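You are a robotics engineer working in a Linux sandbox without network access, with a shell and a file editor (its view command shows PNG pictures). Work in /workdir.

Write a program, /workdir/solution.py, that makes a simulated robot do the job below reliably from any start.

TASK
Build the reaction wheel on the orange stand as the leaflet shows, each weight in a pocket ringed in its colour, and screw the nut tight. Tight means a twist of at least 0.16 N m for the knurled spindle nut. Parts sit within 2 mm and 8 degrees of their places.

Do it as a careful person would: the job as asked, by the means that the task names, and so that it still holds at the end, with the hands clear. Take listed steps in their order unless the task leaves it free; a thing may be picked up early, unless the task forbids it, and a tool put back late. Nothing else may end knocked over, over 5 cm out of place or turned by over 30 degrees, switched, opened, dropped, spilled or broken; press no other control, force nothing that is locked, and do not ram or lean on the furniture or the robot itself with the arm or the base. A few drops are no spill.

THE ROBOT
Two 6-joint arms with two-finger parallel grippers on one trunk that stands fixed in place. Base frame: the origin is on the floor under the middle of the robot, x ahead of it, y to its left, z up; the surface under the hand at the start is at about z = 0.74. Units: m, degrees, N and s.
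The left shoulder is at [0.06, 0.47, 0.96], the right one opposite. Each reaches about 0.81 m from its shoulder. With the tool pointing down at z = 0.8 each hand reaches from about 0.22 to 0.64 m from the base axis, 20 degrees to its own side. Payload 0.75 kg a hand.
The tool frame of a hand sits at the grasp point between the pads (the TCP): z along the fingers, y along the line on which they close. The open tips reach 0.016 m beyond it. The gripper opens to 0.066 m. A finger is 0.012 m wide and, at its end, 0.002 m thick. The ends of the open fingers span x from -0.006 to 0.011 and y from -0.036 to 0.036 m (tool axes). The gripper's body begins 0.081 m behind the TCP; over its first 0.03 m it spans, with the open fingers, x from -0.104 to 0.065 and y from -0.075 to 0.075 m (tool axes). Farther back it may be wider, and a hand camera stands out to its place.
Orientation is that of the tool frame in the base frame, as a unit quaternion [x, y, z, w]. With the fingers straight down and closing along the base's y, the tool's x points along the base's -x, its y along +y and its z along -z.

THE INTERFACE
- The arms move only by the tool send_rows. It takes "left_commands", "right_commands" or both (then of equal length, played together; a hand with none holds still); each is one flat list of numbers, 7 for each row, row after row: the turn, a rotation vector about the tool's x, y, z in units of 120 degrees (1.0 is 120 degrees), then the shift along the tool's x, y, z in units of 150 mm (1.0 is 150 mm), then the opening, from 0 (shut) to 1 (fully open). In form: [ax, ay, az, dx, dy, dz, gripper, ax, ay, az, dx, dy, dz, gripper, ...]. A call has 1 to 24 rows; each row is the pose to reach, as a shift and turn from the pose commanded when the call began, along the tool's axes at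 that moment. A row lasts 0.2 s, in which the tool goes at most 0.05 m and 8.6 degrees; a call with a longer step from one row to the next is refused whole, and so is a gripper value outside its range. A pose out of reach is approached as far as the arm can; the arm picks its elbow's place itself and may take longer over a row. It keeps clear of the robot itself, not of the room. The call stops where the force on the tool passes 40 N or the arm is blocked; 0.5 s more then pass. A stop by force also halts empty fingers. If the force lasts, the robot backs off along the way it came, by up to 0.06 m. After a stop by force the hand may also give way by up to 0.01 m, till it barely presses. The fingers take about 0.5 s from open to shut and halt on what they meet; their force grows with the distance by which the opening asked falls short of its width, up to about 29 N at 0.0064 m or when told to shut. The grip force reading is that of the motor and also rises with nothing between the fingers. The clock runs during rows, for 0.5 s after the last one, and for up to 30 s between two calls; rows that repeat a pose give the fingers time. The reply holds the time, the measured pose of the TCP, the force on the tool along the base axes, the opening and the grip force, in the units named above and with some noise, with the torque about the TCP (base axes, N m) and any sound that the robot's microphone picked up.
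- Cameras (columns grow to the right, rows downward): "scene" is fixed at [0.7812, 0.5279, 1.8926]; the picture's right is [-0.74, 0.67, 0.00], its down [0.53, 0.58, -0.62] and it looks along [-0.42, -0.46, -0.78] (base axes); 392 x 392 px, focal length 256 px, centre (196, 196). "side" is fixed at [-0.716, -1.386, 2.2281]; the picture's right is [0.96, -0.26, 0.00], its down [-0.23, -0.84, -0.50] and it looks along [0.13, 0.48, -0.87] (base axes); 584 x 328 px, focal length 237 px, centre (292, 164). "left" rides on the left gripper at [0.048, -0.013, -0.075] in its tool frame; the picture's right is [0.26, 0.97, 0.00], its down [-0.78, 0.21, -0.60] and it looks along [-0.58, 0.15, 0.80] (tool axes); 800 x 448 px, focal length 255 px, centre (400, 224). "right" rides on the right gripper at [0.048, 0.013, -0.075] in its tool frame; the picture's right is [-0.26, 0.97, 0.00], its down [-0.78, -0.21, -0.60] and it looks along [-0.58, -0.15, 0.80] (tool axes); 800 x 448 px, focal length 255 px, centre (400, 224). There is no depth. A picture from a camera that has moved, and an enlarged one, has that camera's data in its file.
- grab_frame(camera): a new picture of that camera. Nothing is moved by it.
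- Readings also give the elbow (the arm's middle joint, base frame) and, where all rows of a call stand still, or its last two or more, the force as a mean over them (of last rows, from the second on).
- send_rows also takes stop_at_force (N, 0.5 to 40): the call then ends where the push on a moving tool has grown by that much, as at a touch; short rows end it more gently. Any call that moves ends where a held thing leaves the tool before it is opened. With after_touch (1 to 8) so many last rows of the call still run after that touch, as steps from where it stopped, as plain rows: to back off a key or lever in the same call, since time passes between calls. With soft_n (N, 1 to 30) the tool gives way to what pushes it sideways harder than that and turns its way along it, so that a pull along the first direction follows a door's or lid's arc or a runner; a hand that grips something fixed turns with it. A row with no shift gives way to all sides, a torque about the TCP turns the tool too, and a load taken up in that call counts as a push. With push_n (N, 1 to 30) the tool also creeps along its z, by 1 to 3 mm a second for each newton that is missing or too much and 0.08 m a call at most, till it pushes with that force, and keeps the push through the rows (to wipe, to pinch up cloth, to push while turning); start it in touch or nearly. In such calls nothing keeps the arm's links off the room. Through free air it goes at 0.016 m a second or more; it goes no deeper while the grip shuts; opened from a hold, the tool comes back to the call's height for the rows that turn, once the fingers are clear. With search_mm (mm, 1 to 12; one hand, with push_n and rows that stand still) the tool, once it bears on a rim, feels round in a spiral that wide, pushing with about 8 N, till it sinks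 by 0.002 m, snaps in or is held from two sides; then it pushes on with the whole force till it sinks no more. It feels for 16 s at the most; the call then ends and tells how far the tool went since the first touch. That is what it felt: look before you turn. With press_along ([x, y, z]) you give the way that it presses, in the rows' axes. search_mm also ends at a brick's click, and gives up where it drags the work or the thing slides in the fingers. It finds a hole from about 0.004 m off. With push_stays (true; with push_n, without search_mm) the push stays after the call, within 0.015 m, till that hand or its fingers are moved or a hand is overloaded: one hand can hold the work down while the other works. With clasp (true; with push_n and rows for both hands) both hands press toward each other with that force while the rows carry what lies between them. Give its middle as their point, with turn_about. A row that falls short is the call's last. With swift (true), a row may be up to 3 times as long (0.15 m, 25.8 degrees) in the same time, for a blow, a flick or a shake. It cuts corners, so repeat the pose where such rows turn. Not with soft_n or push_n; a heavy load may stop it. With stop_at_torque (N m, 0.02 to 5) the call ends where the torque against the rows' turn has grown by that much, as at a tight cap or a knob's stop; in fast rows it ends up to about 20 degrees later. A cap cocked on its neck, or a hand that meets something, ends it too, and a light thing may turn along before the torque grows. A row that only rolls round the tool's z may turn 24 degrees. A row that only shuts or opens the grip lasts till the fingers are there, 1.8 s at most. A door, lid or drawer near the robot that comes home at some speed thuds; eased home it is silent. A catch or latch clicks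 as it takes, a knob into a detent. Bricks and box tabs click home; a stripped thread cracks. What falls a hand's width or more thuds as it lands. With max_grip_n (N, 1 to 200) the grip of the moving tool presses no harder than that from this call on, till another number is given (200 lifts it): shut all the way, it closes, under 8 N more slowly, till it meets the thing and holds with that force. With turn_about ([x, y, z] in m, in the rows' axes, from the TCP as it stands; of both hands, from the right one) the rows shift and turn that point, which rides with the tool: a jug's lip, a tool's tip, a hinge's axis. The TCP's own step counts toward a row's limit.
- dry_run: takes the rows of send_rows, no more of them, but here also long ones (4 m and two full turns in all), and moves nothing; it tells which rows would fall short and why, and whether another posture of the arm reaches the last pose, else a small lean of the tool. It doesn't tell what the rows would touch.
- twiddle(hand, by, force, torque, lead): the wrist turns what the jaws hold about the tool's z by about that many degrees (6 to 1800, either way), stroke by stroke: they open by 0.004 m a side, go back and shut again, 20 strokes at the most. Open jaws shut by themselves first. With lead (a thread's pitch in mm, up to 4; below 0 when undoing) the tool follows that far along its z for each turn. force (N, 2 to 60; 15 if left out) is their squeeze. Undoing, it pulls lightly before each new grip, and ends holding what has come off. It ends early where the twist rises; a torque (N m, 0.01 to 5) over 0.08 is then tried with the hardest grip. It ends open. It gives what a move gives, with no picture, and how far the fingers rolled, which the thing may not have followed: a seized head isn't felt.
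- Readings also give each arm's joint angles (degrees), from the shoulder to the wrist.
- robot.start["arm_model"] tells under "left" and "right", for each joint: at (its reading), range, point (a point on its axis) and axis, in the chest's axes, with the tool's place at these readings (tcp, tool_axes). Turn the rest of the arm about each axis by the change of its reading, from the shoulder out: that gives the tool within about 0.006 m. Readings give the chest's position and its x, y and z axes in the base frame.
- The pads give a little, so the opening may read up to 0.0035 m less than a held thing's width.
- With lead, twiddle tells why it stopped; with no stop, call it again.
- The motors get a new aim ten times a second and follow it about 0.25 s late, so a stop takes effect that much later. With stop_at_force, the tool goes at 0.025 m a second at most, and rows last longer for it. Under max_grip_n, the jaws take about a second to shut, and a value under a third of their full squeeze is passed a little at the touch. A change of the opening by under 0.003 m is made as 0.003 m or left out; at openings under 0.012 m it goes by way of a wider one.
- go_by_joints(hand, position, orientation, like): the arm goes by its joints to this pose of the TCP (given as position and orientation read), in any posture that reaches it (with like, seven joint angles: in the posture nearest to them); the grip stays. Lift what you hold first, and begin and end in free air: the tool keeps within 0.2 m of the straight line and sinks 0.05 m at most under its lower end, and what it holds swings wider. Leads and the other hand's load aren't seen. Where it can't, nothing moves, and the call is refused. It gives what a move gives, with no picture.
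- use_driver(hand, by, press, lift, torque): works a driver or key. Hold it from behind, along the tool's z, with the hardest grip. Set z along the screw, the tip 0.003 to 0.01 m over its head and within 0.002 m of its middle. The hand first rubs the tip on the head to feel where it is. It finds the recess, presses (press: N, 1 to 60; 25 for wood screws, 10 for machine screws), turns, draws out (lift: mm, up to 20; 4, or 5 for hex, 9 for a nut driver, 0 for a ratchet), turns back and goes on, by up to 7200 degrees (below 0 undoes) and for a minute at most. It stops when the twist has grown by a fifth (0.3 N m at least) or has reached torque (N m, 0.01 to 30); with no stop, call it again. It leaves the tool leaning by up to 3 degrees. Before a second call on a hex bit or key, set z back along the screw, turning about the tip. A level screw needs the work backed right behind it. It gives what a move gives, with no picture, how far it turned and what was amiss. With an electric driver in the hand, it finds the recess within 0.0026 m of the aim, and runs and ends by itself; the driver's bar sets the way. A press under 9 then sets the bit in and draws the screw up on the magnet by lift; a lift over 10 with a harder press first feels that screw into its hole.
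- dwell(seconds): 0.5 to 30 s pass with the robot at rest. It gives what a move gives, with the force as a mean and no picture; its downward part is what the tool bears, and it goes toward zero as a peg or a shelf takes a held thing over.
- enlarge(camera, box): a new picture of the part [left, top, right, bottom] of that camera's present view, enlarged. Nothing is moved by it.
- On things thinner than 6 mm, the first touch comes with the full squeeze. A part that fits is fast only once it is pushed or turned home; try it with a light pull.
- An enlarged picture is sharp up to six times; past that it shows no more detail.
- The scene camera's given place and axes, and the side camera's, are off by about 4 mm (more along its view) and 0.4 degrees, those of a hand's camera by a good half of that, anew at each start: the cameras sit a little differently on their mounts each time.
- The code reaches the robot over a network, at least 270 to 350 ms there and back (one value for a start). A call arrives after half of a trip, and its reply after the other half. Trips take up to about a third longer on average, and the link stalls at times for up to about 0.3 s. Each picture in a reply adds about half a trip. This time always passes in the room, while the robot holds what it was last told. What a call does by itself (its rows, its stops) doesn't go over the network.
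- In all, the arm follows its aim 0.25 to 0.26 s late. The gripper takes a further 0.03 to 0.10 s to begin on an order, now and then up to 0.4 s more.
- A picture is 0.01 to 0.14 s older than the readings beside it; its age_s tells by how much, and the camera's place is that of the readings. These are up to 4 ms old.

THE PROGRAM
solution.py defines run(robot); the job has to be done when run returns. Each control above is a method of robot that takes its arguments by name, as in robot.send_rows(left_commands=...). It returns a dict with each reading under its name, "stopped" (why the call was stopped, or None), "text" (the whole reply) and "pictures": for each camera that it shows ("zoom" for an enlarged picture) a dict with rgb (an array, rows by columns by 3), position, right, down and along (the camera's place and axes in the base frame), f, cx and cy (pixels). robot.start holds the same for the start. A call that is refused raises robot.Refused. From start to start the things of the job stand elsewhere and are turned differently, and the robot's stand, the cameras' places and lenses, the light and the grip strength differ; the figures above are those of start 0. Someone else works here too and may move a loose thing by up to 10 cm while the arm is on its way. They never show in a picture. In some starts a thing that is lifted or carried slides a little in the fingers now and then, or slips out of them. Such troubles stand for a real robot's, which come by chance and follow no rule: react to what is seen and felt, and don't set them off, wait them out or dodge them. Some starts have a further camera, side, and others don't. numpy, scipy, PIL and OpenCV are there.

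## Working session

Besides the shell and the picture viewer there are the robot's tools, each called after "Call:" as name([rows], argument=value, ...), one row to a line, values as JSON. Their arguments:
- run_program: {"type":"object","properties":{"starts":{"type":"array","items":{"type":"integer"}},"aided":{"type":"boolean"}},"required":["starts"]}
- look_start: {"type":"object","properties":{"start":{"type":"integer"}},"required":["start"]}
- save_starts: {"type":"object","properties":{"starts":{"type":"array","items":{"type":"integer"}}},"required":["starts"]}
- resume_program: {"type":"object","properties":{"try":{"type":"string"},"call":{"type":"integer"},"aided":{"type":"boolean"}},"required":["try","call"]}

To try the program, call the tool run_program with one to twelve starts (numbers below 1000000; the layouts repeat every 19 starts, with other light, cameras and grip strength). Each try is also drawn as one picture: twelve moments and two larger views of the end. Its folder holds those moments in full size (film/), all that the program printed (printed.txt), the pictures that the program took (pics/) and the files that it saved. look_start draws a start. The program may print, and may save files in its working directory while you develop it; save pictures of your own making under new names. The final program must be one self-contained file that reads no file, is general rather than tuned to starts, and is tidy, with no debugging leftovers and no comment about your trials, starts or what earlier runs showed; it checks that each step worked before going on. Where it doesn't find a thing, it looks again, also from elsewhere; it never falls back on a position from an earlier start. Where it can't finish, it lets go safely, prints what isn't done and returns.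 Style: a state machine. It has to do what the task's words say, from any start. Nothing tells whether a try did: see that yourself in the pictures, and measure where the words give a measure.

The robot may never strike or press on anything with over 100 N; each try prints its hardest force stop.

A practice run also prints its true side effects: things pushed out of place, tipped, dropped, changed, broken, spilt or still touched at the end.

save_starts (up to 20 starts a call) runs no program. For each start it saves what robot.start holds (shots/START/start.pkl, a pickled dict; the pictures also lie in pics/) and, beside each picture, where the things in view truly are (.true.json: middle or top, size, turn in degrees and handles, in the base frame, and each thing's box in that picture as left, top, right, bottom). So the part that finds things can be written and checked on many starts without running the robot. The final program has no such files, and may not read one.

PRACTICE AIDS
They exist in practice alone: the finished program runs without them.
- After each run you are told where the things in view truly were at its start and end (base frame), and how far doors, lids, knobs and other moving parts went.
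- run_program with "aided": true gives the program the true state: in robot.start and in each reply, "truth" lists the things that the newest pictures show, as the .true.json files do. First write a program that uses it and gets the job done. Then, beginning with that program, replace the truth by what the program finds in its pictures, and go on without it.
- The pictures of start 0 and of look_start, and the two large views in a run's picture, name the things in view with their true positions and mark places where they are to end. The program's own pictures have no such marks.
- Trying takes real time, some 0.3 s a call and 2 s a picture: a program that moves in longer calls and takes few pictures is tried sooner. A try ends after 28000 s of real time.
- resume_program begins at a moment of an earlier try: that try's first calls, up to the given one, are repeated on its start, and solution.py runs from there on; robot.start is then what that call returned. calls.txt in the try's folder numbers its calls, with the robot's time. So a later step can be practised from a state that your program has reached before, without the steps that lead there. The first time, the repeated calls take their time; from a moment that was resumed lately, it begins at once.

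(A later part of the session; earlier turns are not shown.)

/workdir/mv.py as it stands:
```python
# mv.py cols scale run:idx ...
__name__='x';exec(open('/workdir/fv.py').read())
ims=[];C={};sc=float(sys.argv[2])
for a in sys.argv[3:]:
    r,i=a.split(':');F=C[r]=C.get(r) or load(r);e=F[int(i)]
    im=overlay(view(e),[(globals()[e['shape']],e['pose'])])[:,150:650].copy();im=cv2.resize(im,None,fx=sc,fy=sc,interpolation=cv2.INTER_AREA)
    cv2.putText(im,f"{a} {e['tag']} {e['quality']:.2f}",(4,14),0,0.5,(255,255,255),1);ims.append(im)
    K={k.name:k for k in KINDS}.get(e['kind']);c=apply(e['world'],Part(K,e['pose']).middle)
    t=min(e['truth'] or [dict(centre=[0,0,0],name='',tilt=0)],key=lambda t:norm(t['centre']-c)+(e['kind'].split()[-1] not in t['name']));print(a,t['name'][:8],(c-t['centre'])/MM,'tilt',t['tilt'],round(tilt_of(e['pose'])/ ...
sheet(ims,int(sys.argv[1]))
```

```bash
cd /workdir && cat src/f_job.py
```

```text
# ---------------------------------------------------------------- the job

State = enum.Enum('State', 'FIND_STAND CALIBRATE SURVEY CHOOSE SEARCH APPROACH GRASP SET_DOWN MOUNT CHECK '
                           'START_NUT RUN_NUT_DOWN TIGHTEN CHECK_NUT RECOVER LEAVE DONE')

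# Views of the stand for calibration: distance, lean, lean to the side, roll.
SIGHTS = [(0.26, 0, 0, 0), (0.23, 0, 15, 50), (0.21, 0, -15, -50), (0.19, 25, 0, 0), (0.18, 15, 20, 110),
          (0.18, 15, -20, -110), (0.16, 0, 0, 30), (0.15, 0, 0, 0)]
# Places to look at when surveying the table: hand, x, y, roll.
LOOKOUTS = [('right', 0.60, -0.12, 0), ('right', 0.45, -0.15, 0), ('right', 0.30, -0.15, -30),
            ('right', 0.35, 0.05, -20), ('left', 0.35, 0.30, 20), ('left', 0.50, 0.35, 0),
            ('left', 0.64, 0.28, 0), ('left', 0.62, 0.08, 0)]
MORE_LOOKOUTS = [(side, x, y, roll) for roll in (0, 70, -70)
                 for side, ys in (('left', (0.05, 0.22, 0.42)), ('right', (-0.28, -0.12, 0.05)))
                 for x in (0.3, 0.44, 0.58, 0.68) for y in ys]
# Twists on the nut beyond the wrist's own drag (N m): as it meets the disc, and when it is tight.
SEATING, TIGHT = 0.08, 0.225
STROKE = 150 * DEG
# The job is given up after so many setbacks or states.
SETBACKS, STEPS = 25, 400


def viewpoint(arm, point, distance, lean=0, sideways=0, roll=0):
    """A tool pose from which the camera sees a point clear of the fingers, leaning more if the reach needs it."""
    for more in range(0, 51, 3):
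        axes = aimed(arm.side, point, (lean + more) * DEG) @ turn(X * sideways * DEG) @ turn(Z * roll * DEG)
        T = pose(point - axes @ [0.015, 0, distance], axes)
        if arm.ease(T) > 8 * DEG:
            return T
    return None


class Job:
    """The state machine. Each state is a method of the same name, which returns the next state."""

    def __init__(self, robot):
        self.robot = robot
        self.arms = {side: Arm(robot, side) for side in SHOULDER}
        self.left, self.right = self.arms['left'], self.arms['right']
        self.active = self.right
        self.bench = self.planner = self.guess = None
        self.plan = self.wheel = self.servo = self.nut = None
        self.drag, self.visits = [], Counter()
        self.empty_pockets = list(range(len(RINGS)))
        self.setbacks = 0

    def run(self):
        state = State.FIND_STAND
        state = dev.begin(self, state)  #dev
        for count in itertools.count():
            if state is State.DONE:
                break
            state = state if count < STEPS else State.LEAVE
            dev.state(self, state)  #dev
            try:
                state = getattr(self, state.name.lower())()
            except Slipped:
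                state = self.setback('a part slipped out of the fingers', State.RECOVER)
            except (Blocked, self.robot.Refused) as reason:
                if state is State.LEAVE:
                    break
                state = self.setback(f'a move was stopped: {reason}', State.RECOVER)
        undone = self.undone()
        print(f'Not done: {", ".join(undone)}.' if undone else 'The wheel is built and the nut is tight.')

    def setback(self, reason, state):
        print(f'Setback: {reason}.')
        self.setbacks += 1
        return state if self.setbacks < SETBACKS else State.LEAVE

    def undone(self):
        """The names of the parts that are not in place yet, in the leaflet's order."""
        mounted = [part.kind for part in self.bench.mounted] if self.bench else []
        steps = [SPACER, WHEEL, *(WEIGHTS[RINGS[k]] for k in self.empty_pockets), DISC, NUT]
        return [kind.name for kind in steps if is_weight(kind) or kind not in mounted]

    def missing(self):
        return Counter(self.undone()) - Counter(part.kind.name for part in self.bench.loose)

    def wanted(self):
        """The kinds of part that may go on next."""
        undone = self.undone()
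        due = next(kind for kind in KINDS if kind.name == undone[0])
        return [kind for kind in WEIGHTS.values() if kind.name in undone] if is_weight(due) else [due]

    # ------------------------------------------------------------ moving and looking

    def park(self, arm):
        place = SHOULDER[arm.side] * [1, 0.8, 1] + [0.28, 0, 0.03]
        arm.rise()
        arm.move(pose(place, aimed(arm.side, place)))

    def use(self, arm):
        """Gives the table to one arm."""
        if self.active is not arm:
            self.park(self.right if arm is self.left else self.left)
            self.active = arm
        return arm

    def travel(self, arm, T, opening=None):
        """Goes up and across to pose T or over it, as low as the things on the way allow."""
        points = hand_points(arm.opening if opening is None else max(opening, arm.opening))[0]
        if arm.holding:
            points = np.vstack([points, Part(arm.holding, arm.held).corners()])
        for height in np.arange(0.065, 0.22 if endwise(arm.held) else 0.17, 0.025):
            start, end = raised(arm.pose, height), raised(T, height)
            way = [start] + [arm.pose_at(q) for q in route(arm.joints_for(start), arm.joints_for(end), 16)]
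            swept = np.vstack([apply(each, points) for each in way])
            if min(self.bench.room(swept).min(), swept[:, 2].min() - TABLE) > 0.017:
                break
        if start[2, 3] > arm.pose[2, 3] + 3 * MM:
            arm.move(start, 0.015)
        arm.move(end, opening=opening)

    def go_to_lookout(self, side, x, y, roll):
        """Brings a hand high over a place on the table, and returns its arm; None if that is out of reach."""
        T = viewpoint(self.arms[side], np.array([x, y, TABLE]), 0.23, roll=roll)
        if T is None:
            return None
        arm = self.use(self.arms[side])
        arm.rise()
        arm.move(T, opening=OPEN)
        return arm

    @staticmethod
    def look(arm, point=None, size=0.0):
        """A picture from the hand, with whatever it holds masked."""
        view = arm.look(point, size)
        if arm.holding:
            view.hide(Part(arm.holding, view.tool @ arm.held).corners(2 * MM))
        return view

    def scan(self, arm):
        """Updates what is known of the table from where the hand is, and returns the picture."""
        def is_real(part):
            close = self.look(arm, part.middle, 2 * part.kind.radius + 0.035)
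            freedom = leeway(0, 5 * (part.kind is WHEEL), 5, 3)
            seen, over = (measure(close, part.kind, T, 3 * MM, freedom) for T in (part.pose, part.flipped))
            dev.show('real', close, part.kind, seen, part.pose)  #dev
            if seen.pose[2, 3] > TABLE + 6.5 * MM:
                part.pose = seen.pose
            return seen.quality > 0.6 and (part.kind.reversible or seen.merit > over.merit)

        view = self.look(arm)
        self.bench.note(view, is_real)
        return view

    def hunt(self, arm):
        """Scans the table, and looks closely at whatever might be a missing part that has tumbled."""
        view = self.scan(arm)
        for kind in KINDS:
            for point in self.bench.patches(view, kind) if kind.name in self.missing() else ():
                if kind.name in self.missing():
                    self.bench.identify(arm.look(point, 3 * kind.radius + 0.035), kind, point)

    @staticmethod
    def inspect(arm):
        """Measures the pose of the held part in the hand; False if the picture doesn't show it there."""
        kind, sightings = arm.holding, []
        view = arm.look(apply(arm.pose @ arm.held, kind.height / 2 * Z), 2 * kind.radius + 0.024)
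        freedom = leeway(8, 5, 3, 3) if kind is WHEEL else leeway(8, 0, 3, 3) * [0.1, 1, 1, 1, 0.3, 1]
        for reach in (2 * MM, 5 * MM, 9 * MM):
            pivots = [pose(PAD, turn(Y * angle * DEG)) @ pose(-PAD) for angle in np.linspace(-3, 3, 11) * reach / MM]
            poses = [T @ pivot @ arm.held for T in shifts(view.tool, reach, reach / 6, (X, Z)) for pivot in pivots]
            poses = spun(poses, (-3, 0, 3)) if kind is WHEEL else poses
            rough = best_match(view, kind.shape, poses, max(reach / 6, 0.6 * MM))
            sightings.append(fit(view, kind.shape, rough, freedom, 1 * MM))
            if sightings[-1].quality > 0.85:
                break
        seen = max(sightings, key=lambda each: each.quality)
        dev.held(arm, view, kind, seen)  #dev
        if seen.quality > 0.6:
            arm.held = inv(view.tool) @ seen.pose
        return seen.quality > 0.6

    # ------------------------------------------------------------ states: getting to know the table

    def find_stand(self):
        pictures = [self.robot.start['pictures'][camera] for camera in ('scene', 'left', 'right')]
        at_start = [View(picture, camera_of(picture), white_balance(picture)) for picture in pictures]
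        from_above = (arm.look() for arm in itertools.starmap(self.go_to_lookout, LOOKOUTS[::-1]) if arm)
        for view in itertools.chain(at_start[self.setbacks:], from_above):
            places = spots(colours_at(view, colours(view), GRID + STAND.face * Z), STAND)
            if places:
                self.guess = places[0]
                return State.CALIBRATE
        print('The orange stand is nowhere to be seen.')
        return State.LEAVE

    def calibrate(self):
        """Each arm views the stand from several sides, which shows how its readings err."""
        stand = None
        for arm in (self.left, self.right):
            self.use(arm).sightings, mount_found = [], False
            for sight in SIGHTS:
                middle = (self.guess if stand is None else stand[:3, 3]) + STAND.face * Z
                T = viewpoint(arm, middle, *sight)
                if T is None:
                    continue
                arm.move(T, opening=OPEN)
                mount_found = mount_found or arm.find_mount()
                view = arm.look(middle, 0.2 if len(arm.sightings) > 1 else 0.32)
                seen = self.sight_stand(view, stand, search=not arm.sightings) if mount_found else None
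                if seen:
                    if stand is None:
                        yaw = wrap(math.atan2(seen.pose[1, 0], seen.pose[0, 0]), math.pi)
                        stand = pose(np.r_[seen.pose[:2, 3], TABLE], turn(Z * yaw))
                    stand = arm.calibrate(view, seen, stand, stand_known=arm is self.right)
            dev.calibrated(arm, stand)  #dev
            if len(arm.sightings) < 5:
                return self.setback('the stand was not seen well', State.FIND_STAND)
        self.bench = Bench(stand)
        self.planner = Planner(self.bench, self.left, self.right)
        return State.SURVEY

    @staticmethod
    def sight_stand(view, stand, search):
        T = np.eye(4) if stand is None else stand
        if search:
            places = spots(colours_at(view, colours(view), GRID + STAND.face * Z), STAND)
            if not places:
                return None
            T = pose(places[0], T[:3, :3])
        angles = range(-88, 89, 4) if stand is None else range(-8, 9, 4)
        rough = measure(view, STAND, T, 0.018, leeway(4, 4, 10, 10), angles)
        seen = fit(view, stand_edges, rough.pose, leeway(4, 4, 10, 10), 2 * MM)
        dev.show('stand', view, STAND, seen)  #dev
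        return seen if seen.quality > 0.65 else None

    def survey(self):
        for arm in filter(None, itertools.starmap(self.go_to_lookout, LOOKOUTS)):
            self.scan(arm)
        dev.bench(self)  #dev
        return State.CHOOSE

    def search(self):
        """Looks for missing parts: from where the hand is, then from lookouts, the near and new ones first."""
        def remoteness(lookout):
            side, x, y, roll = lookout
            return (norm(self.active.pose[:2, 3] - (x, y)) + abs(roll) / 700 + 0.08 * (side != self.active.side)
                    + 0.1 * self.visits[lookout])

        self.hunt(self.active)
        for lookout in sorted(MORE_LOOKOUTS, key=remoteness):
            if not self.missing():
                break
            self.visits[lookout] += 1
            if self.go_to_lookout(*lookout):
                self.hunt(self.active)
        if self.missing():
            print('Nowhere to be seen:', ', '.join(self.missing()) + '.')
            return State.LEAVE
        dev.bench(self)  #dev
        return State.CHOOSE

    # ------------------------------------------------------------ states: fetching a part

    def choose(self):
        planner, wanted = self.planner, self.wanted()
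        parts = [part for part in self.bench.loose if part.kind in wanted]
        if self.missing():
            return State.SEARCH
        plans = []
        if WHEEL in wanted:
            # Parts that the wheel would shut in behind the stand are moved while there is room.
            plans = [planner.relay(part) for part in self.bench.loose
                     if part not in parts and not planner.direct(part, True) and not planner.relay(part, True)]
        # Whatever has tumbled may be in the way, so it is taken first.
        plans += [planner.direct(part) or planner.relay(part) for part in parts if part.stray]
        plans = (list(filter(None, plans)) or list(filter(None, map(planner.direct, parts)))
                 or list(filter(None, map(planner.relay, parts))))
        if not plans:
            self.bench.loose = [part for part in self.bench.loose if part not in parts]
            return self.setback(f'no way to take the {parts[0].kind.name}', State.SEARCH)
        self.plan = min(plans, key=first)
        dev.plan(self.plan)  #dev
        return State.APPROACH

    def approach(self):
        """Goes over the chosen part and looks whether the table is still as it was."""
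        arm, part = self.use(self.plan.arm), self.plan.part
        self.travel(arm, raised(part.pose @ inv(self.plan.held), 0.13), OPEN)
        self.scan(arm)
        for now in self.bench.loose:
            spin = wrap(step_between(part.pose, now.pose)[2], math.pi) * (now.kind is WHEEL)
            if now.kind is part.kind and norm(now.place - part.place) < 8 * MM and abs(spin) < 5 * DEG:
                part.pose[:3, 3] = now.place
                self.bench.loose[self.bench.loose.index(now)] = part
                return State.GRASP
        return self.setback(f'the {part.kind.name} is not where it was', State.CHOOSE)

    @staticmethod
    def seize(arm, part, held, **grip):
        """Comes down over a part, measures its place and shuts the fingers on it; False if it isn't there."""
        kind, T = part.kind, part.pose @ inv(held)
        back = backward(part, T) if by_rim(kind, held) else np.zeros(3)
        over = back + (kind.height - kind.tips + 0.010) * Z
        arm.move(shifted(T, over + 0.018 * Z), opening=opening_for(part, held))
        servo = Servo(arm, shifted(T, over), held[:3, 3])
        view = arm.look(part.middle, 2 * kind.radius + 0.035)
        freedom = leeway(6 * (tilt_of(part.pose) > 3 * DEG), 5 * (kind is WHEEL), 5, 3)
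< truncated lines 304-313 >
...[1:]:
                arm.opening -= 3 * MM
                servo.nudge(target, back[2] / 5, gain=0.0)
        arm.set_fingers(0.0, **grip)
        return arm.grips(kind)

    def grasp(self):
        arm, part, kind = self.plan.arm, self.plan.part, self.plan.part.kind
        self.bench.loose.remove(part)
        if not self.seize(arm, part, self.plan.held):
            return self.setback(f'the {kind.name} could not be taken', State.RECOVER)
        held = foot_out(kind, inv(arm.pose) @ part.pose)
        if by_rim(kind, held):
            held = pinched(kind, held)
        elif not endwise(held):
            held = shifted(held if kind is WHEEL else squared(held), -held[1, 3] * Y)
        arm.holding, arm.held = kind, held
        arm.move(shifted(arm.pose, 0.045 * Z), 0.012)
        if not by_rim(kind, held) and not self.inspect(arm):
            return self.setback(f'the {kind.name} sits oddly in the fingers', State.SET_DOWN)
        return State.MOUNT if self.plan.spot is None else State.SET_DOWN

    def set_down(self):
        """Puts the held part on the table where the left hand can take it."""
        arm, kind = self.active, self.active.holding
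        T = self.planner.spot(arm, Part(kind, arm.pose @ arm.held), arm.held)
        if T is None:
            return self.setback(f'no room to put the {kind.name} down', State.LEAVE)
        place = apply(T, arm.held[:3, 3])
        self.travel(arm, raised(T, 0.09))
        self.scan(arm)
        if self.bench.free_round(place[None]) < kind.radius + 0.012:
            return self.setback(f'something is where the {kind.name} was to stand', State.SET_DOWN)
        arm.move(shifted(T, 0.035 * Z))
        before = arm.held
        if not must_lie(before):
            self.inspect(arm)
        self.put_down(arm, T @ before @ inv(arm.held))
        return State.CHOOSE

    def put_down(self, arm, T):
        """Lowers the held part toward tool pose T till something bears it, and lets go."""
        kind, held = arm.holding, arm.held
        servo = Servo(arm, shifted(T, 0.012 * Z), held[:3, 3])
        servo.lower(apply(T, servo.point) - 5 * MM * Z, 5 * MM)
        if not must_lie(held):
            self.bench.loose.append(Part(kind, pose(np.r_[servo.place[:2], TABLE], upright(T @ held)[:3, :3])))
        if by_rim(kind, held):
            # The lower finger lets the rim down as it opens, and is then drawn out from under it.
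            arm.set_fingers(OPEN)
            arm.move(shifted(arm.pose, -0.035 * T[:3, 2] * [1, 1, 0]), 0.006)
        self.let_go(arm, opening_for(Part(kind, np.eye(4)), held))

    @staticmethod
    def let_go(arm, opening):
        arm.set_fingers(opening)
        arm.move(shifted(arm.pose, 0.045 * Z), 0.01)

    # ------------------------------------------------------------ states: building

    def pockets(self, kind):
        """The empty pockets for a weight, those of its own colour first; for other parts, just None."""
        return sorted(self.empty_pockets, key=lambda k: RINGS[k] != kind.colour) if is_weight(kind) else [None]

    def seat(self, kind, pocket):
        """Where the foot of a part belongs, and where it first meets the stand."""
        if is_weight(kind):
            return apply(self.wheel.pose, POCKETS[pocket] + np.outer([POCKET_FLOOR, WHEEL.face], Z))
        return self.bench.on_spindle(SEAT[kind.name]), self.bench.on_spindle(TIP)

    def mount(self):
        """Brings the held part over its place, checks how it sits in the fingers, and feeds it in."""
        arm, kind = self.left, self.left.holding
        pocket = self.pockets(kind)[0]
        seat, mouth = self.seat(kind, pocket)
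        cost, T = self.planner.mounting(kind, arm.held, mouth + 0.014 * Z)
        if cost == math.inf:
            return self.setback(f'the {kind.name} has turned too far in the fingers', State.SET_DOWN)
        self.travel(arm, shifted(T, 0.022 * Z))
        servo, before = Servo(arm, T, arm.held[:3, 3]), arm.held
        if not self.inspect(arm):
            return self.setback(f'the {kind.name} sits oddly in the fingers', State.SET_DOWN)
        if norm(step_between(before, arm.held)[:3]) > 2 * DEG:
            return self.setback(f'the {kind.name} has turned in the fingers', State.MOUNT)
        if is_weight(kind):
            self.find_wheel(self.look(arm, self.wheel.place + WHEEL.face * Z, 0.11))
            seat, mouth = self.seat(kind, pocket)
        servo.point = arm.held[:3, 3]
        servo.lower(mouth, 0.6 * MM)
        if kind is NUT:
            self.servo = servo
            return State.START_NUT
        if self.feed(servo, kind, seat, mouth) and (pocket is None or self.in_pocket(arm, mouth)):
            self.let_go(arm, kind.width + 8 * MM)
            return State.CHECK
        arm.move(shifted(arm.pose, (mouth[2] + 0.03 - servo.place[2]) * Z), 0.008)
        self.inspect(arm)
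        return self.setback(f'the {kind.name} did not go in', State.MOUNT)

    @staticmethod
    def feed(servo, kind, seat, mouth):
        """Lowers a part to its seat under a light push, feeling round wherever it hangs. True if it got there."""
        lowest, stalls = servo.place[2], 0
        slack = 5 * MM if is_weight(kind) else 3 * MM
        for _ in range(70):
            height = servo.place[2]
            inside = height < mouth[2] - 2 * MM
            if height < lowest - 1.5 * MM:
                lowest, stalls = height, 0
            elif servo.load > 2.5:
                stalls += 1
            if height - seat[2] < (slack if servo.load > 2.5 else -1.5 * MM):
                return True
            if stalls > (8 if inside else 4):
                break
            sweep = min(0.5 * MM * stalls, 1.5 * MM) * (stalls > 1)
            wiggle = 3 * DEG * stalls * (kind is WHEEL and inside)
            servo.press(mouth, sweep=sweep, wiggle=wiggle)
        return False

    @staticmethod
    def in_pocket(arm, mouth):
        """Whether a picture bears out that the held weight is upright, with its foot below the mouth of a pocket."""
        view = arm.look(mouth + 5 * MM * Z, 0.045)
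        seen = fit(view, cap_edges, view.tool @ arm.held, leeway(4, 0, 2, 2), 1.5 * MM)
        dev.show('in', view, arm.holding._replace(shape=cap_edges), seen, view.tool @ arm.held)  #dev
        return seen.quality > 0.55 and tilt_of(seen.pose) < 10 * DEG and seen.pose[2, 3] < mouth[2] - 2 * MM

    def look_at_stand(self):
        """A close picture of the assembly from over the spindle."""
        arm, middle = self.use(self.left), self.bench.on_spindle(0.066)
        self.travel(arm, viewpoint(arm, middle, 0.085, lean=5), OPEN)
        return arm.look(middle, 0.125)

    def find_wheel(self, view):
        """Measures the mounted wheel anew, as it has some play on the spindle; False if it isn't seen."""
        clear = view.copy()
        hub = Part(SPACER, pose(self.bench.on_spindle(0.067)))
        for part in [hub] + self.bench.mounted[2:]:
            clear.hide(part.corners(1 * MM))
        seen = measure(clear, WHEEL, self.wheel.pose, 1.5 * MM, leeway(0.2, 5, 2, 3), range(-12, 13, 2))
        dev.show('wheel', clear, WHEEL, seen, self.wheel.pose)  #dev
        if seen.quality > 0.55:
            self.wheel.pose = upright(seen.pose)
        return seen.quality > 0.55

    def sight_seated(self, view, kind, seat, mouth):
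        """The part that a picture shows upright at a seat or, failing that, over it; or None."""
        rotation, names = self.bench.stand[:3, :3] @ turn(Z * 90 * DEG), colours(view)
        shape = cap_edges if is_weight(kind) else kind.shape
        freedom = leeway(1, 5, 2, 3) if kind is WHEEL else leeway(3, 0, 1, 1)
        for highest, bar in ((2.5 * MM, 0.7), (mouth[2] - seat[2] + 2 * MM, 0.55)):
            poses = [pose(seat + height * Z, rotation) for height in np.arange(-2 * MM, highest, MM)]
            rough = best_match(view, shape, spun(poses, range(-14, 15, 2) if kind is WHEEL else (0,)), MM)
            seen = fit(view, shape, rough, freedom, 1.5 * MM)
            dev.show('check', view, kind._replace(shape=shape), seen, pose(seat, rotation))  #dev
            part = Part(kind, upright(seen.pose))
            in_line = norm((part.place - seat)[:2]) < 2.5 * MM and tilt_of(seen.pose) < 8 * DEG
            if seen.quality > bar and in_line and (not is_weight(kind) or part.shows(view, names, shades(kind)) > 0.5):
                return part
        return None

    def check(self):
        """Looks whether the part that left the fingers last sits in its place."""
        kind, view = self.plan.part.kind, self.look_at_stand()
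        if is_weight(kind) and not self.find_wheel(view):
            return self.setback('the wheel is not to be seen', State.CHECK)
        for pocket in self.pockets(kind):
            seat, mouth = self.seat(kind, pocket)
            if is_weight(kind) and looks_empty(view, mouth):
                continue
            part = self.sight_seated(view, kind, seat, mouth)
            if part and not self.bench.knows(part):
                break
        else:
            return self.setback(f'the {kind.name} is not in its place', State.SEARCH)
        if kind is NUT:
            self.nut = part
            return State.RUN_NUT_DOWN
        too_high = part.place[2] > seat[2] + (4.5 * MM if is_weight(kind) else 2.5 * MM)
        if too_high or (is_weight(kind) and RINGS[pocket] != kind.colour):
            self.bench.loose.append(part)
            return self.setback(f'the {kind.name} sits wrongly', State.CHOOSE)
        self.bench.mounted.append(part)
        if kind is WHEEL:
            self.wheel = part
        elif is_weight(kind):
            self.empty_pockets.remove(pocket)
        return State.CHOOSE

    # ------------------------------------------------------------ states: the nut

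    def roll(self, angle, about=(0, 0, 0)):
        """Turns the left hand about its own axis, or a parallel one through a point; returns the torque against it."""
        arm, pivot = self.left, pose(about)
        count = math.ceil(abs(angle) / ((7 if any(about) else 20) * DEG))
        turns = [pivot @ pose(rotation=turn(Z * angle * k / count)) @ inv(pivot) for k in range(1, count + 1)]
        arm.play([inverse(forward(arm.command)[0] @ each) for each in turns])
        dev.roll(arm)  #dev
        return arm.read('wrist_torque')[2]

    def regrip(self, roll, force):
        """Takes the nut on the spindle anew, with the hand rolled back to an angle; False if it isn't there."""
        arm = self.left
        arm.set_fingers(NUT.width + SPARE)
        self.roll(-roll - arm.joints[5])
        self.nut.pose = facing(arm, self.nut.place, roll)
        return self.seize(arm, self.nut, hold(NUT, 0.0, centred=True), max_grip_n=force)

    def start_nut(self):
        """Sets the nut on the spindle, gives it a first turn, and tries with a light pull whether the thread took."""
        arm, servo, tip = self.left, self.servo, self.bench.on_spindle(TIP)
        for _ in range(10):
            servo.press(tip)
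            if servo.load > 2.5:
                break
        servo.press(tip, sweep=1.2 * MM)
        self.nut = Part(NUT, pose(tip))
        self.drag = [self.roll(STROKE - arm.joints[5], about=servo.point)]
        resting, height = arm.command, servo.place[2]
        arm.play([resting - PITCH * k * DEG for k in (1.5, 2.5, 3.4)])
        dev.step(servo, tip, 0, 0, 0)  #dev
        if servo.place[2] > height + 3.5 * MM:
            self.nut = None
            arm.move(shifted(arm.pose, 0.025 * Z), 0.008)
            return self.setback('the nut did not take the thread', State.MOUNT)
        arm.play([resting - PITCH * 1 * DEG] * 2)
        return State.RUN_NUT_DOWN

    def run_nut_down(self):
        """Turns the nut stroke by stroke with a light grip, till it meets the disc."""
        for _ in range(8):
            if not self.regrip(STROKE, 10):
                self.nut = None
                return self.setback('the nut is not on the spindle', State.RECOVER)
            while self.left.joints[5] < STROKE - 15 * DEG:
                self.drag.append(self.roll(30 * DEG))
                if self.drag[-1] > np.median(self.drag) + SEATING:
                    return State.TIGHTEN
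        self.let_go(self.left, NUT.width + SPARE)
        self.bench.loose.append(self.nut)
        self.nut = None
        return self.setback('the nut turns without going down', State.CHOOSE)

    def tighten(self):
        """Turns the nut in small steps with the full grip, till the torque is well over what is asked."""
        if not self.regrip(30 * DEG, 200):
            return self.setback('the nut could not be gripped', State.RECOVER)
        dev.nut(self)  #dev
        twists = [0.0] * 3
        while len(twists) < 50:
            twists.append(self.roll(1.5 * DEG) - np.median(self.drag))
            if np.mean(twists[-3:]) > TIGHT:
                dev.nut(self)  #dev
                self.let_go(self.left, NUT.width + 10 * MM)
                return State.CHECK_NUT
        return self.setback('the nut is still loose', State.RUN_NUT_DOWN)

    def check_nut(self):
        """Looks whether the tight nut is down on the disc."""
        seat, tip = self.seat(NUT, None)
        nut = self.sight_seated(self.look_at_stand(), NUT, seat, tip)
        if nut is None or nut.place[2] > seat[2] + 2.5 * MM:
            return self.setback('the nut is not down on the disc', State.RUN_NUT_DOWN)
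        self.bench.mounted.append(nut)
        return State.LEAVE

    # ------------------------------------------------------------ states: trouble, and the end

    def recover(self):
        """Lifts the hand clear after a mishap, and goes to look at where it happened."""
        arm = self.active
        if arm.holding and arm.grips(arm.holding) and not self.nut:
            arm.move(shifted(arm.pose, 0.04 * Z), 0.01)
            return State.SET_DOWN
        dev.lost(self)  #dev
        arm.set_fingers(min(max(arm.read('finger_gap') + 8 * MM, 0.02), OPEN), max_grip_n=200)
        arm.rise()
        arm.set_fingers(OPEN)
        if self.bench is None:
            return State.FIND_STAND
        if self.nut:
            return State.RUN_NUT_DOWN
        over_stand = norm((arm.pose[:3, 3] - self.bench.on_spindle(0))[:2]) < STAND.radius
        return State.CHECK if over_stand and self.plan and self.plan.part.kind.name in self.missing() else State.SEARCH

    def leave(self):
        """Puts down anything that is still held, and takes both hands away."""
        arm = self.active
        if arm.holding:
            T = self.planner.spot(arm, Part(arm.holding, arm.pose @ arm.held), arm.held)
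            T = shifted(arm.pose, -0.012 * Z) if T is None else T
            self.travel(arm, shifted(T, 0.035 * Z))
            self.put_down(arm, T)
        for arm in self.arms.values():
            self.park(arm)
        return State.DONE


def run(robot):
    dev.run(robot)  #dev
    return  #dev
    Job(robot).run()
```

```bash
cd /workdir && grep -H "check .* weight" runs/047_start*/log.txt runs/048_start*/log.txt runs/050_start*/log.txt | awk '{print $7, $4, $1, $2, $11,$12,$13,$14,$15}' | sort -n | head -70; grep -h "check .* weight" runs/047_start*/log.txt runs/048_start*/log.txt runs/050_start*/log.txt | wc -l; python3 mv.py 2 0.7 050_start73:84 050_start73:85
```

```text
0.19 red runs/048_start60/log.txt: #74 [-0.6 0. 1.7] [-1.2 2.5
0.19 red runs/048_start60/log.txt: #75 [-0.6 0. 1.7] [-1.2 2.5
0.19 red runs/048_start60/log.txt: #85 [-0.3 -0.1 1. ] [
0.19 red runs/048_start60/log.txt: #86 [-0.3 -0.1 1. ] [
0.21 brass runs/048_start64/log.txt: #51 [-0.3 0.2 1. ] [
0.21 brass runs/048_start64/log.txt: #52 [-0.3 0.2 1. ] [
0.21 steel runs/050_start73/log.txt: #121 [-0.2 0. 1.8] [ 0.2
0.22 red runs/050_start75/log.txt: #70 [ 0. -0.1 11.1] [
0.23 red runs/048_start60/log.txt: #100 [ 0.2 -0.3 1.9] [-0.3
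0.23 steel runs/050_start68/log.txt: #101 [ 0.4 -0.2 -0.3] [-2.
0.23 steel runs/050_start68/log.txt: #102 [ 0.4 -0.2 -0.3] [-2.
0.23 steel runs/050_start73/log.txt: #122 [0. 0.1 2.6] [1.5 1.
0.26 red runs/050_start75/log.txt: #69 [-0.1 0.1 -1.9] [-0.3 -0.7
0.26 steel runs/048_start65/log.txt: #89 [-0.7 0.3 -1.7] [-0.5 1.4
0.27 brass runs/048_start59/log.txt: #42 [-0.1 -0.2 2.7] [-0.6 1.3
0.28 steel runs/050_start77/log.txt: #79 [ 0.1 -0. -0.9] [
0.28 steel runs/050_start77/log.txt: #80 [ 0.1 -0. -0.9] [
0.29 brass runs/048_start59/log.txt: #41 [ 0. -0.3 1.7] [-1.
0.31 brass runs/050_start70/log.txt: #86 [-0.5 0.2 1.8] [ 0.1
0.31 brass runs/050_start70/log.txt: #87 [-0.5 0.2 1.8] [ 0.1
0.32 red runs/048_start60/log.txt: #101 [ 0.5 -0.9 11. ]
0.32 steel runs/050_start72/log.txt: #84 [0.3 0.4 5.2] [ 0.7
0.33 steel runs/048_start65/log.txt: #90 [-0.1 -0.1 6. ] [
0.33 steel runs/048_start66/log.txt: #66 [-0.3 -0.5 2.2] [-0.6 -1.2
0.33 steel runs/048_start66/log.txt: #67 [-0.3 -0.5 2.2] [-0.6 -1.2
0.34 steel runs/050_start72/log.txt: #88 [-0. 0.5 -1.7] [ 1.5
0.34 steel runs/050_start76/log.txt: #48 [0.3 0.4 1.3] [ 0.6
0.36 steel runs/050_start72/log.txt: #95 [ 0.1 1. -1.1] [1.2
0.37 steel runs/050_start73/log.txt: #130 [-0.1 0.5 1.3] [1.3 1.1
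0.37 steel runs/050_start73/log.txt: #131 [-0.1 0.5 1.3] [1.3 1.1
0.40 brass runs/048_start61/log.txt: #72 [-0.6 0. -0.1] [ 0.1
0.40 brass runs/048_start61/log.txt: #73 [-0.6 0. -0.1] [ 0.1
0.40 steel runs/050_start72/log.txt: #83 [-0.5 0.5 -2. ] [2.
0.40 steel runs/050_start72/log.txt: #89 [-0.4 -0.2 4.7] [-2.6 1.1
0.40 steel runs/050_start73/log.txt: #140 [-0. 0.6 1.6] [0.7 0.3
0.40 steel runs/050_start73/log.txt: #141 [-0. 0.6 1.6] [0.7 0.3
0.40 steel runs/050_start76/log.txt: #49 [-0.1 -0.1 6.6] [-1.7 -0.8
0.43 red runs/050_start72/log.txt: #63 [ 0.2 0.7 -0.2] [-0.8
0.43 red runs/050_start72/log.txt: #64 [ 0.2 0.7 -0.2] [-0.8
0.44 steel runs/050_start72/log.txt: #96 [ 0. -0. 5.7] [-2.1
0.55 red runs/050_start73/log.txt: #84 [-0.1 -0.5 1. ] [-1.1
0.55 red runs/050_start73/log.txt: #85 [-0.1 -0.5 1. ] [-1.1
0.56 red runs/050_start73/log.txt: #113 [-0. -0.7 0.9] [-2.3 -1.5
0.56 red runs/050_start73/log.txt: #114 [-0. -0.7 0.9] [-2.3 -1.5
0.56 red runs/050_start75/log.txt: #89 [ 0.3 -0.4 0.5] [-0.8
0.56 red runs/050_start75/log.txt: #90 [ 0.3 -0.4 0.5] [-0.8
0.60 red runs/047_start55/log.txt: #67 [0.3 0.3 1. ] [
0.60 red runs/047_start55/log.txt: #68 [0.3 0.3 1. ] [
0.60 red runs/048_start56/log.txt: #89 [ 0.1 -0.9 0.6] [-2.8
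0.60 red runs/048_start56/log.txt: #90 [ 0.1 -0.9 0.6] [-2.8
0.60 steel runs/047_start45/log.txt: #97 [0. 0.5 1.7] [-0.7 -1.2
0.60 steel runs/047_start45/log.txt: #98 [0. 0.5 1.7] [-0.7 -1.2
0.60 steel runs/047_start55/log.txt: #78 [ 0.3 -0.2 0.7] [-0.8
0.60 steel runs/047_start55/log.txt: #79 [ 0.3 -0.2 0.7] [-0.8
0.62 red runs/047_start44/log.txt: #93 [ 0.4 -0.3 0.5] [-1.3
0.62 red runs/047_start44/log.txt: #94 [ 0.4 -0.3 0.5] [-1.3
0.62 red runs/047_start46/log.txt: #94 [ 0.1 -0.7 0.5] [-1.2
0.62 red runs/047_start46/log.txt: #95 [ 0.1 -0.7 0.5] [-1.2
0.64 red runs/047_start45/log.txt: #86 [ 0.1 -0.5 1.5] [-1.6
0.64 red runs/047_start45/log.txt: #87 [ 0.1 -0.5 1.5] [-1.6
0.64 red runs/048_start65/log.txt: #113 [ 0.1 -0.5 0.7] [-1.
0.64 red runs/048_start65/log.txt: #114 [ 0.1 -0.5 0.7] [-1.
0.64 red runs/050_start79/log.txt: #80 [-0.2 -0.5 0.8] [-1.7 -1.3
0.64 red runs/050_start79/log.txt: #81 [-0.2 -0.5 0.8] [-1.7 -1.3
0.65 red runs/050_start72/log.txt: #131 [ 0.3 -0.5 0.6] [-1.
0.65 red runs/050_start72/log.txt: #132 [ 0.3 -0.5 0.6] [-1.
0.66 red runs/050_start77/log.txt: #121 [ 0.4 -0.3 0.3] [-0.2
0.66 red runs/050_start77/log.txt: #122 [ 0.4 -0.3 0.3] [-0.2
0.66 steel runs/048_start60/log.txt: #123 [ 0.1 -0.5 0.8] [-2.1
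0.66 steel runs/048_start60/log.txt: #124 [ 0.1 -0.5 0.8] [-2.1
352
050_start73:84 aluminiu [-0.64  0.69  1.93] tilt 0 1
050_start73:85 aluminiu [-0.64  0.69  1.93] tilt 0 1
```

```bash
cd /workdir && cat src/a_core.py src/b_vision.py
```

```text
import copy
import enum
import functools
import itertools
import math
import operator
from collections import Counter, namedtuple

import cv2
import numpy as np
from scipy.optimize import least_squares
from scipy.spatial.transform import Rotation

MM = 0.001
DEG = math.pi / 180
TABLE = 0.74
X, Y, Z = np.eye(3)
first = operator.itemgetter(0)


# ---------------------------------------------------------------- poses

def turn(vector):
    """Rotation matrix of a rotation vector."""
    return cv2.Rodrigues(np.asarray(vector, float))[0]


def turn_of(matrix):
    """Rotation vector of a rotation matrix."""
    return Rotation.from_matrix(matrix).as_rotvec()


def pose(position=(0, 0, 0), rotation=np.eye(3)):
    T = np.eye(4)
    T[:3, :3] = rotation
    T[:3, 3] = position
    return T


def inv(T):
    return pose(-T[:3, 3] @ T[:3, :3], T[:3, :3].T)


def step(twist):
    """Pose of a small motion given as (rotation vector, shift)."""
    return pose(twist[3:], turn(twist[:3]))


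def step_between(A, B):
    """The motion from pose A to pose B, in the axes of A."""
    D = inv(A) @ B
    return np.r_[turn_of(D[:3, :3]), D[:3, 3]]


def apply(T, points):
    return points @ T[:3, :3].T + T[:3, 3]


def shifted(T, shift):
    return pose(T[:3, 3] + shift, T[:3, :3])


def raised(T, height):
    """Pose T, lifted to at least this height over the table."""
    return shifted(T, max(0.0, TABLE + height - T[2, 3]) * Z)


def swing(start, end):
    """The shortest rotation from one direction to another."""
    return Rotation.align_vectors([end], [start])[0].as_matrix()


def upright(T):
    """Pose T, turned the shortest way until its z points up."""
    return pose(T[:3, 3], swing(T[:3, 2], Z) @ T[:3, :3])


def levelled(T):
    """Pose T, turned the shortest way until its z points up or down."""
    return pose(T[:3, 3], swing(T[:3, 2], np.sign(T[2, 2]) * Z) @ T[:3, :3])


def tilt_of(T):
    return math.acos(np.clip(T[2, 2], -1, 1))


def norm(v):
    return np.linalg.norm(v, axis=-1)


def wrap(angle, period=2 * math.pi):
    return (angle + period / 2) % period - period / 2


# ---------------------------------------------------------------- arm geometry

SHOULDER = {'left': np.array([0.06, 0.47, 0.96]), 'right': np.array([0.06, -0.47, 0.96])}
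UPPER_ARM, ELBOW_OFFSET, FOREARM, HAND = 0.3, 0.05955, 0.3, 0.1998
LINKS = np.array([[0, 0, 0], [0, 0, 0], [ELBOW_OFFSET, 0, UPPER_ARM], [0, 0, FOREARM], [0, 0, 0], [0, 0, HAND]])
AXES = np.array([Z, Y, Y, Z, Y, Z])
FINGERS_DOWN = np.diag([-1.0, 1.0, -1.0])


def leans_far(T):
    return T[2, 2] > -math.cos(48 * DEG)


def forward(q):
    """Tool pose relative to the shoulder, with the joints' axes and places."""
    R, p, axes, places = np.eye(3), np.zeros(3), [], []
    for link, axis, angle in zip(LINKS, AXES, q):
        p = p + R @ link
        axes.append(R @ axis)
        places.append(p)
        R = R @ turn(axis * angle)
    return pose(p, R), np.array(axes), np.array(places)


def inverse(T):
    """Joint angles (elbow up, wrist bent down) for a tool pose relative to the shoulder."""
    wrist = T[:3, 3] - HAND * T[:3, 2]
    upper, lean = math.hypot(ELBOW_OFFSET, UPPER_ARM), math.atan2(ELBOW_OFFSET, UPPER_ARM)
    bend = math.acos(np.clip((wrist @ wrist - upper ** 2 - FOREARM ** 2) / (2 * upper * FOREARM), -1, 1))
    base = math.atan2(wrist[1], wrist[0])
    shoulder = (math.atan2(norm(wrist[:2]), wrist[2]) - lean
                - math.atan2(FOREARM * math.sin(bend), upper + FOREARM * math.cos(bend)))
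    M = (turn(Z * base) @ turn(Y * (shoulder + bend + lean))).T @ T[:3, :3]
    return np.array([base, shoulder, bend + lean, math.atan2(M[1, 2], M[0, 2]),
                     math.acos(np.clip(M[2, 2], -1, 1)), math.atan2(M[2, 1], -M[2, 0])])


def route(start, goal, count):
    """Joint angles that take the tool along a straight line, turning as the joints would."""
    origin, end = forward(start)[0][:3, 3], forward(goal)[0][:3, 3]
    return [inverse(pose(origin + share * (end - origin), forward(start + share * (goal - start))[0][:3, :3]))
            for share in np.arange(1, count + 1) / count]


def bearing(side, point):
    d = np.asarray(point)[:2] - SHOULDER[side][:2]
    return math.atan2(d[1], d[0])


def aimed(side, point, lean=0.0, roll=0.0):
    """Tool axes at a point: fingers down, leaning away from the shoulder, then turned about the vertical."""
    return turn(Z * (bearing(side, point) + roll)) @ turn(-Y * lean) @ FINGERS_DOWN


# ---------------------------------------------------------------- shapes

# How the picture changes across an edge, from outside to inside (ANY: in whatever way).
ANY, LIGHT, DARK, WARM = np.array([[0, 0, 0], [.58, .58, .58], [-.58, -.58, -.58], [.82, -.41, -.41]])
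WHOLE, NEAR, FAR = 0, 1, -1

# Sizes in mm. A finger's corners are x, y from the pad outward, z.
PLATE = np.array([55.0, 65.0, 10.0])
BLADE = np.array([[8, 0, 16], [8, 2.5, 16], [-1.3, 0, 16], [-1.3, 2.5, 16], [19.5, 0, -38], [19.5, 25.5, -38],
                  [-26, 6, -56], [-26, 24, -56]])
KNUCKLE = np.array([[x, y, z] for x, z in ((22, -42), (28, -49), (27, -62), (19, -70), (-15, -70), (-15, -55))
                    for y in (3, 23)])


def ring_of(count, start=0.0):
    angles = start + np.arange(count) * 2 * math.pi / count
    return np.c_[np.cos(angles), np.sin(angles), np.zeros(count)]


POCKETS = 37 * MM * ring_of(8)


def circle(eye, radius, height, cue=ANY, half=WHOLE, at=(0, 0), count=32):
    """Edge points of a level circle (sizes in mm), with their tangents, outward directions and cues."""
    out = ring_of(count, 0.1)
    points = (np.array([at[0], at[1], height]) + radius * out) * MM
    facing = ((eye - points) * out).sum(1) / norm(eye - points)
    keep = facing * half > 0.02 if half else np.ones(count, bool)
    return np.c_[points, np.cross(Z, out), out, np.tile(cue, (count, 1))][keep]


def line(start, end, out, cue, count):
    points = np.linspace(start, end, count) * MM
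    along = (points[-1] - points[0]) / norm(points[-1] - points[0])
    return np.c_[points, np.tile(np.r_[along, out, cue], (count, 1))]


def flanks(eye, radius, low, high, cue=ANY, count=5):
    """The two straight outlines of an upright cylinder."""
    distance = norm(eye[:2]) / MM
    if distance < 2 * radius:
        return np.zeros((0, 12))
    outs = [turn(Z * sign * math.acos(radius / distance)) @ np.r_[eye[:2] / MM / distance, 0] for sign in (1, -1)]
    return np.vstack([line(radius * out + low * Z, radius * out + high * Z, out, cue, count) for out in outs])


def stand_edges(eye):
    edges = [circle(eye, 25, 38, -WARM, FAR), flanks(eye, 25, 26, 35, -WARM, 3)]
    for out in ring_of(4):
        middle, along = out * PLATE, np.cross(Z, out) * PLATE * 0.9
        level = 0 if (eye / MM - middle) @ out > 0 else PLATE[2] - 0.4
        edges.append(line(middle - along + level * Z, middle + along + level * Z, out, WARM, 24))
    return edges + [circle(eye, 3.4, 11, -WARM, FAR, (48 * a, 58 * b), 10) for a in (1, -1) for b in (1, -1)]


def spacer_edges(eye):
    return [circle(eye, 13, 9.7, half=FAR), circle(eye, 13, 0.3, half=NEAR), flanks(eye, 13, 2, 8, count=3),
            circle(eye, 6.5, 10, half=NEAR, count=20)]


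def wheel_edges(eye):
    if eye[2] < 0:
        return [circle(eye, 49.8, 0.3, count=64), circle(eye, 49.8, 11.7, half=NEAR, count=16),
                circle(eye, 6.4, 0, DARK, count=10)]
    rings = [circle(eye, radius, 12, cue, at=pocket / MM, count=14)
             for pocket in POCKETS for radius, cue in ((10.4, LIGHT), (7.4, DARK))]
    return rings + [circle(eye, 49.8, 11.7, DARK, FAR), circle(eye, 49.8, 0.3, DARK, NEAR)]


def cap_edges(eye):
    face = [circle(eye, 6.2, 20)] if eye[2] > 20 * MM else []
    return face + [circle(eye, 7, 19.2, half=NEAR), flanks(eye, 7, 11, 17, count=3)]


def weight_edges(eye):
    face = [circle(eye, 6.2, 0)] if eye[2] < 0 else []
    return face + cap_edges(eye) + [circle(eye, 7, 0.8, half=NEAR), flanks(eye, 7, 3, 9, count=3)]


def disc_edges(eye):
    if eye[2] < 0:
        return [circle(eye, 39, 0, count=64), circle(eye, 4.5, 0, count=12)]
    return [circle(eye, 39, 3, count=64), circle(eye, 12.85, 12.9, count=20), circle(eye, 13, 3, half=NEAR, count=16),
            circle(eye, 4.5, 13, count=12)]


def nut_edges(eye):
    if eye[2] < 0:
        return [circle(eye, 14.72, 4.1, count=48), circle(eye, 14.72, 15, half=NEAR, count=48),
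                flanks(eye, 15, 6, 13, count=3), circle(eye, 9, 0), circle(eye, 5.1, 0, count=20)]
    boss = [circle(eye, 9, 0, half=NEAR)] if eye[2] < 0.3 * norm(eye[:2]) else []
    return boss + [circle(eye, 14.72, 15, count=48), circle(eye, 14.72, 4.1, half=NEAR, count=48),
                   flanks(eye, 15, 6, 13, count=3), circle(eye, 4.33, 15, count=20)]


def fingertip_edges(eye):
    """Outline of the tips of the open fingers, in the tool's frame."""
    return [line(np.multiply(start, [1, sign, 1]), np.multiply(end, [1, sign, 1]), out, DARK, 8)
            for sign in (1, -1) for start, end, out in (([7.4, 33.05, 15.7], [0, 32.95, 15.45], Z),
                                                        ([-2.6, 33.4, 11.7], [-10.4, 35.55, -10.25], -X),
                                                        ([9.1, 37, 12.6], [14, 47.05, -11.2], X))]


def fingers(gap):
    """The corners of the blades and knuckles of both fingers, in the tool's frame."""
    return [(piece * MM + gap / 2 * Y) * [1, sign, 1] for piece in (BLADE, KNUCKLE) for sign in (1, -1)]


# ---------------------------------------------------------------- pictures

class View:
    """A picture with the pose of its camera and a mask of what the fingers leave free."""

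    def __init__(self, picture, camera, balance=1.0):
        self.rgb = picture['rgb'].astype(np.float32) * np.float32(balance)
        self.f, self.middle = picture['f'], np.array([picture['cx'], picture['cy']])
        self.camera, self.blurs = camera, {}
        self.free = np.zeros(self.rgb.shape[:2], np.float32)
        self.free[2:-2, 2:-2] = 1

    def project(self, points):
        local = (points - self.camera[:3, 3]) @ self.camera[:3, :3]
        return self.middle + self.f * local[..., :2] / np.maximum(local[..., 2:], 0.005)

    def scale(self, point):
        """Pixels per metre at a point."""
        return self.f / max((point - self.camera[:3, 3]) @ self.camera[:3, 2], 0.02)

    def point_at(self, pixel, height):
        """The point that a pixel shows at some height over the table."""
        ray = self.camera[:3, :3] @ np.r_[(pixel - self.middle) / self.f, 1]
        return self.camera[:3, 3] + ray * (TABLE + height - self.camera[2, 3]) / min(ray[2], -0.01)

    def hide(self, points):
        hull = cv2.convexHull(np.clip(self.project(points), -5000, 5000).astype(np.int32))
        cv2.fillConvexPoly(self.free, hull, 0)

    def hide_fingers(self, tool, gap):
        for corners in fingers(gap):
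            self.hide(apply(tool, np.vstack([corners + 0.8 * MM * d for d in (X, -X, Y, -Y, Z)])))

    def sample(self, image, pixels):
        grid = (pixels.reshape(-1, pixels.shape[-2], 2) - 0.5).astype(np.float32)
        values = cv2.remap(image, grid[..., 0], grid[..., 1], cv2.INTER_LINEAR)
        return values.reshape(pixels.shape[:-1] + image.shape[2:])

    def sees(self, points):
        return self.sample(self.free, self.project(points)) > 0.99

    def blurred(self, pixels):
        if pixels not in self.blurs:
            self.blurs[pixels] = cv2.GaussianBlur(self.rgb, (0, 0), pixels)
        return self.blurs[pixels]

    def copy(self, rgb=None):
        """The same view with a mask of its own, or with other pixels."""
        other = copy.copy(self)
        other.free = self.free.copy()
        if rgb is not None:
            other.rgb, other.blurs = rgb, {}
        return other


def outline(view, shape, T):
    """Points, tangents and cues of a shape's edges; the tangents run clockwise round it in the picture."""
    eye = apply(inv(T), view.camera[:3, 3])
    points, tangents, outward, cues = np.split(np.vstack(shape(eye)), 4, axis=1)
    return points, tangents * np.sign((np.cross(tangents, outward) * (eye - points)).sum(1))[:, None], cues


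def trace(view, points, tangents):
    """Pixels of edge points with their outward normals."""
    pixels = view.project(points)
    along = view.project(points + 0.1 * MM * tangents) - pixels
    return pixels, np.stack([along[..., 1], -along[..., 0]], -1) / (norm(along)[..., None] + 1e-9)


def contrast(change, cues):
    return np.where(cues.any(-1), (change * cues).sum(-1), norm(change))


def match_scores(view, shape, poses, spacing):
    """How well the edges of a shape suit the picture at each of many poses, which lie about `spacing` apart."""
    poses = np.array(poses)
    middle = poses[len(poses) // 2]
    points, tangents, cues = outline(view, shape, middle)
    blur = max(round(0.5 * spacing * view.scale(middle[:3, 3]), 1), 0.7)
    image, axes = view.blurred(blur), poses[:, :3, :3].transpose(0, 2, 1)
    pixels, normals = trace(view, points @ axes + poses[:, None, :3, 3], tangents @ axes)
    strength = contrast(view.sample(image, pixels - blur * normals) - view.sample(image, pixels + blur * normals), cues)
    free = view.sample(view.free, pixels)
    return (free * strength / (np.abs(strength) + 25)).sum(1) / (free.sum(1) + 0.2 * len(points))


def best_match(view, shape, poses, spacing):
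    return poses[np.argmax(match_scores(view, shape, poses, spacing))]


Fit = namedtuple('Fit', 'pose quality merit seen information')


def fit(view, shape, T, freedom, reach):
    """Lays a shape on the picture's edges, which lie within `reach` of pose T.

    `freedom` is how far it may turn and shift in its own axes. The quality is the share of its visible
    outline that lies on an edge; the merit also grows with the length of that outline.
    """
    start, scale = T, view.scale(T[:3, 3])
    grain = max(1.0, 0.12 * MM * scale)
    image = view.blurred(round(0.6 * grain, 1))
    prior = 1 / np.maximum(freedom, 1e-6) ** 2
    for span in np.geomspace(max(reach * scale, 2 * grain), 2 * grain, 4):
        points, tangents, cues = outline(view, shape, T)
        pixels, normals = trace(view, apply(T, points), tangents @ T[:3, :3].T)
        offsets = np.arange(-span - 1.5 * grain, span + 1.6 * grain, grain / 2)
        across = pixels[:, None] + offsets[:, None] * normals[:, None]
        profile = sum(view.sample(image, across + k * grain * normals[:, None, ::-1] * [1, -1]) for k in (-1, 0, 1)) / 3
        strength, offsets = contrast(profile[:, :-4] - profile[:, 4:], cues[:, None]), offsets[2:-2]
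        before, here, after = strength[:, :-2], strength[:, 1:-1], strength[:, 2:]
        merit = (np.where((here >= before) & (here >= after) & (here > 7), here / (np.abs(here) + 30), 0)
                 * np.exp(-(offsets[1:-1] / span) ** 2))
        index = np.arange(len(points)), merit.argmax(1)
        bend = np.minimum(before - 2 * here + after, -1e-6)[index]
        found = pixels + normals * (offsets[1:-1][index[1]] + grain / 4 * (before - after)[index] / bend)[:, None]
        visible = view.sample(view.free, pixels) > 0.99
        usable = visible & (merit[index] > 0)
        for _ in range(4):
            miss, *nudged = [((view.project(apply(T @ step(d), points)) - found) * normals).sum(1)
                             for d in np.vstack([np.zeros(6), 1e-6 * np.eye(6)])]
            slopes = (np.array(nudged) - miss) / 1e-6
            weighted = slopes * usable / (1 + (4 * miss / span) ** 2) / (0.7 * grain) ** 2
            information = weighted @ slopes.T
            gradient = weighted @ miss + prior * step_between(start, T)
            T = T @ step(-np.linalg.solve(information + np.diag(prior), gradient))
    agreeing = np.sum(usable & (np.abs(miss) < max(0.8, 0.3 * MM * scale)))
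    quality = agreeing / max(visible.sum(), 8)
    return Fit(T, quality, quality * agreeing, visible.mean(), information)


def shifts(T, reach, spacing, axes=(X, Y)):
    """Poses on a grid round T, shifted along its own axes."""
    steps = np.arange(-round(reach / spacing), round(reach / spacing) + 1) * spacing
    return [T @ pose(np.array(amounts) @ np.array(axes)) for amounts in itertools.product(steps, repeat=len(axes))]


def leeway(tilt=0.0, spin=0.0, across=0.0, rise=0.0):
    """Freedom for a fit, from degrees and mm."""
    return np.array([tilt * DEG, tilt * DEG, spin * DEG, across * MM, across * MM, rise * MM])


# ---------------------------------------------------------------- colours

MAT, RED, ORANGE, YELLOW, GREEN, BLUE, GREY, BLACK = range(8)
HUES = np.array([178, 0, -40, -72, -150, 135]) * DEG
MAT_COLOUR = np.array([0.59, 1.0, 0.98])


def white_balance(picture):
    """Gains that give the table's mat, the commonest cool colour in a picture, its true hue."""
    pixels = picture['rgb'][::4, ::4].reshape(-1, 3).astype(float)
    cool = pixels[(pixels[:, 1] > 1.25 * pixels[:, 0]) & (pixels[:, 2] > 0.7 * pixels[:, 1]) & (pixels[:, 1] > 50)]
    return MAT_COLOUR / np.median(cool / cool[:, 1:2], axis=0) if len(cool) > 100 else np.ones(3)


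def colours(view):
    """The colour of each pixel, by name."""
    rgb = view.blurred(0.7)
    log = np.log(rgb + 3)
    chroma = log[..., 0] - log[..., 1] + 1j * (log[..., 2] - log[..., 1])
    names = np.abs(wrap(np.angle(chroma)[..., None] - HUES)).argmin(-1).astype(np.uint8)
    names[np.abs(chroma) < 0.25] = GREY
    light = rgb.max(-1)
    usual = np.percentile(light[view.free > 0], 60)
    names[light < np.where(names == GREY, 0.6, 0.3) * usual] = BLACK
    return names


def colours_at(view, names, points):
    """The colours that points have in the picture; -1 where they are out of sight."""
    pixels = view.project(points).astype(int)
    column, row = (np.clip(pixels[..., k], 0, names.shape[1 - k] - 1) for k in (0, 1))
    return np.where(view.free[row, column] > 0, names[row, column].astype(int), -1)
```

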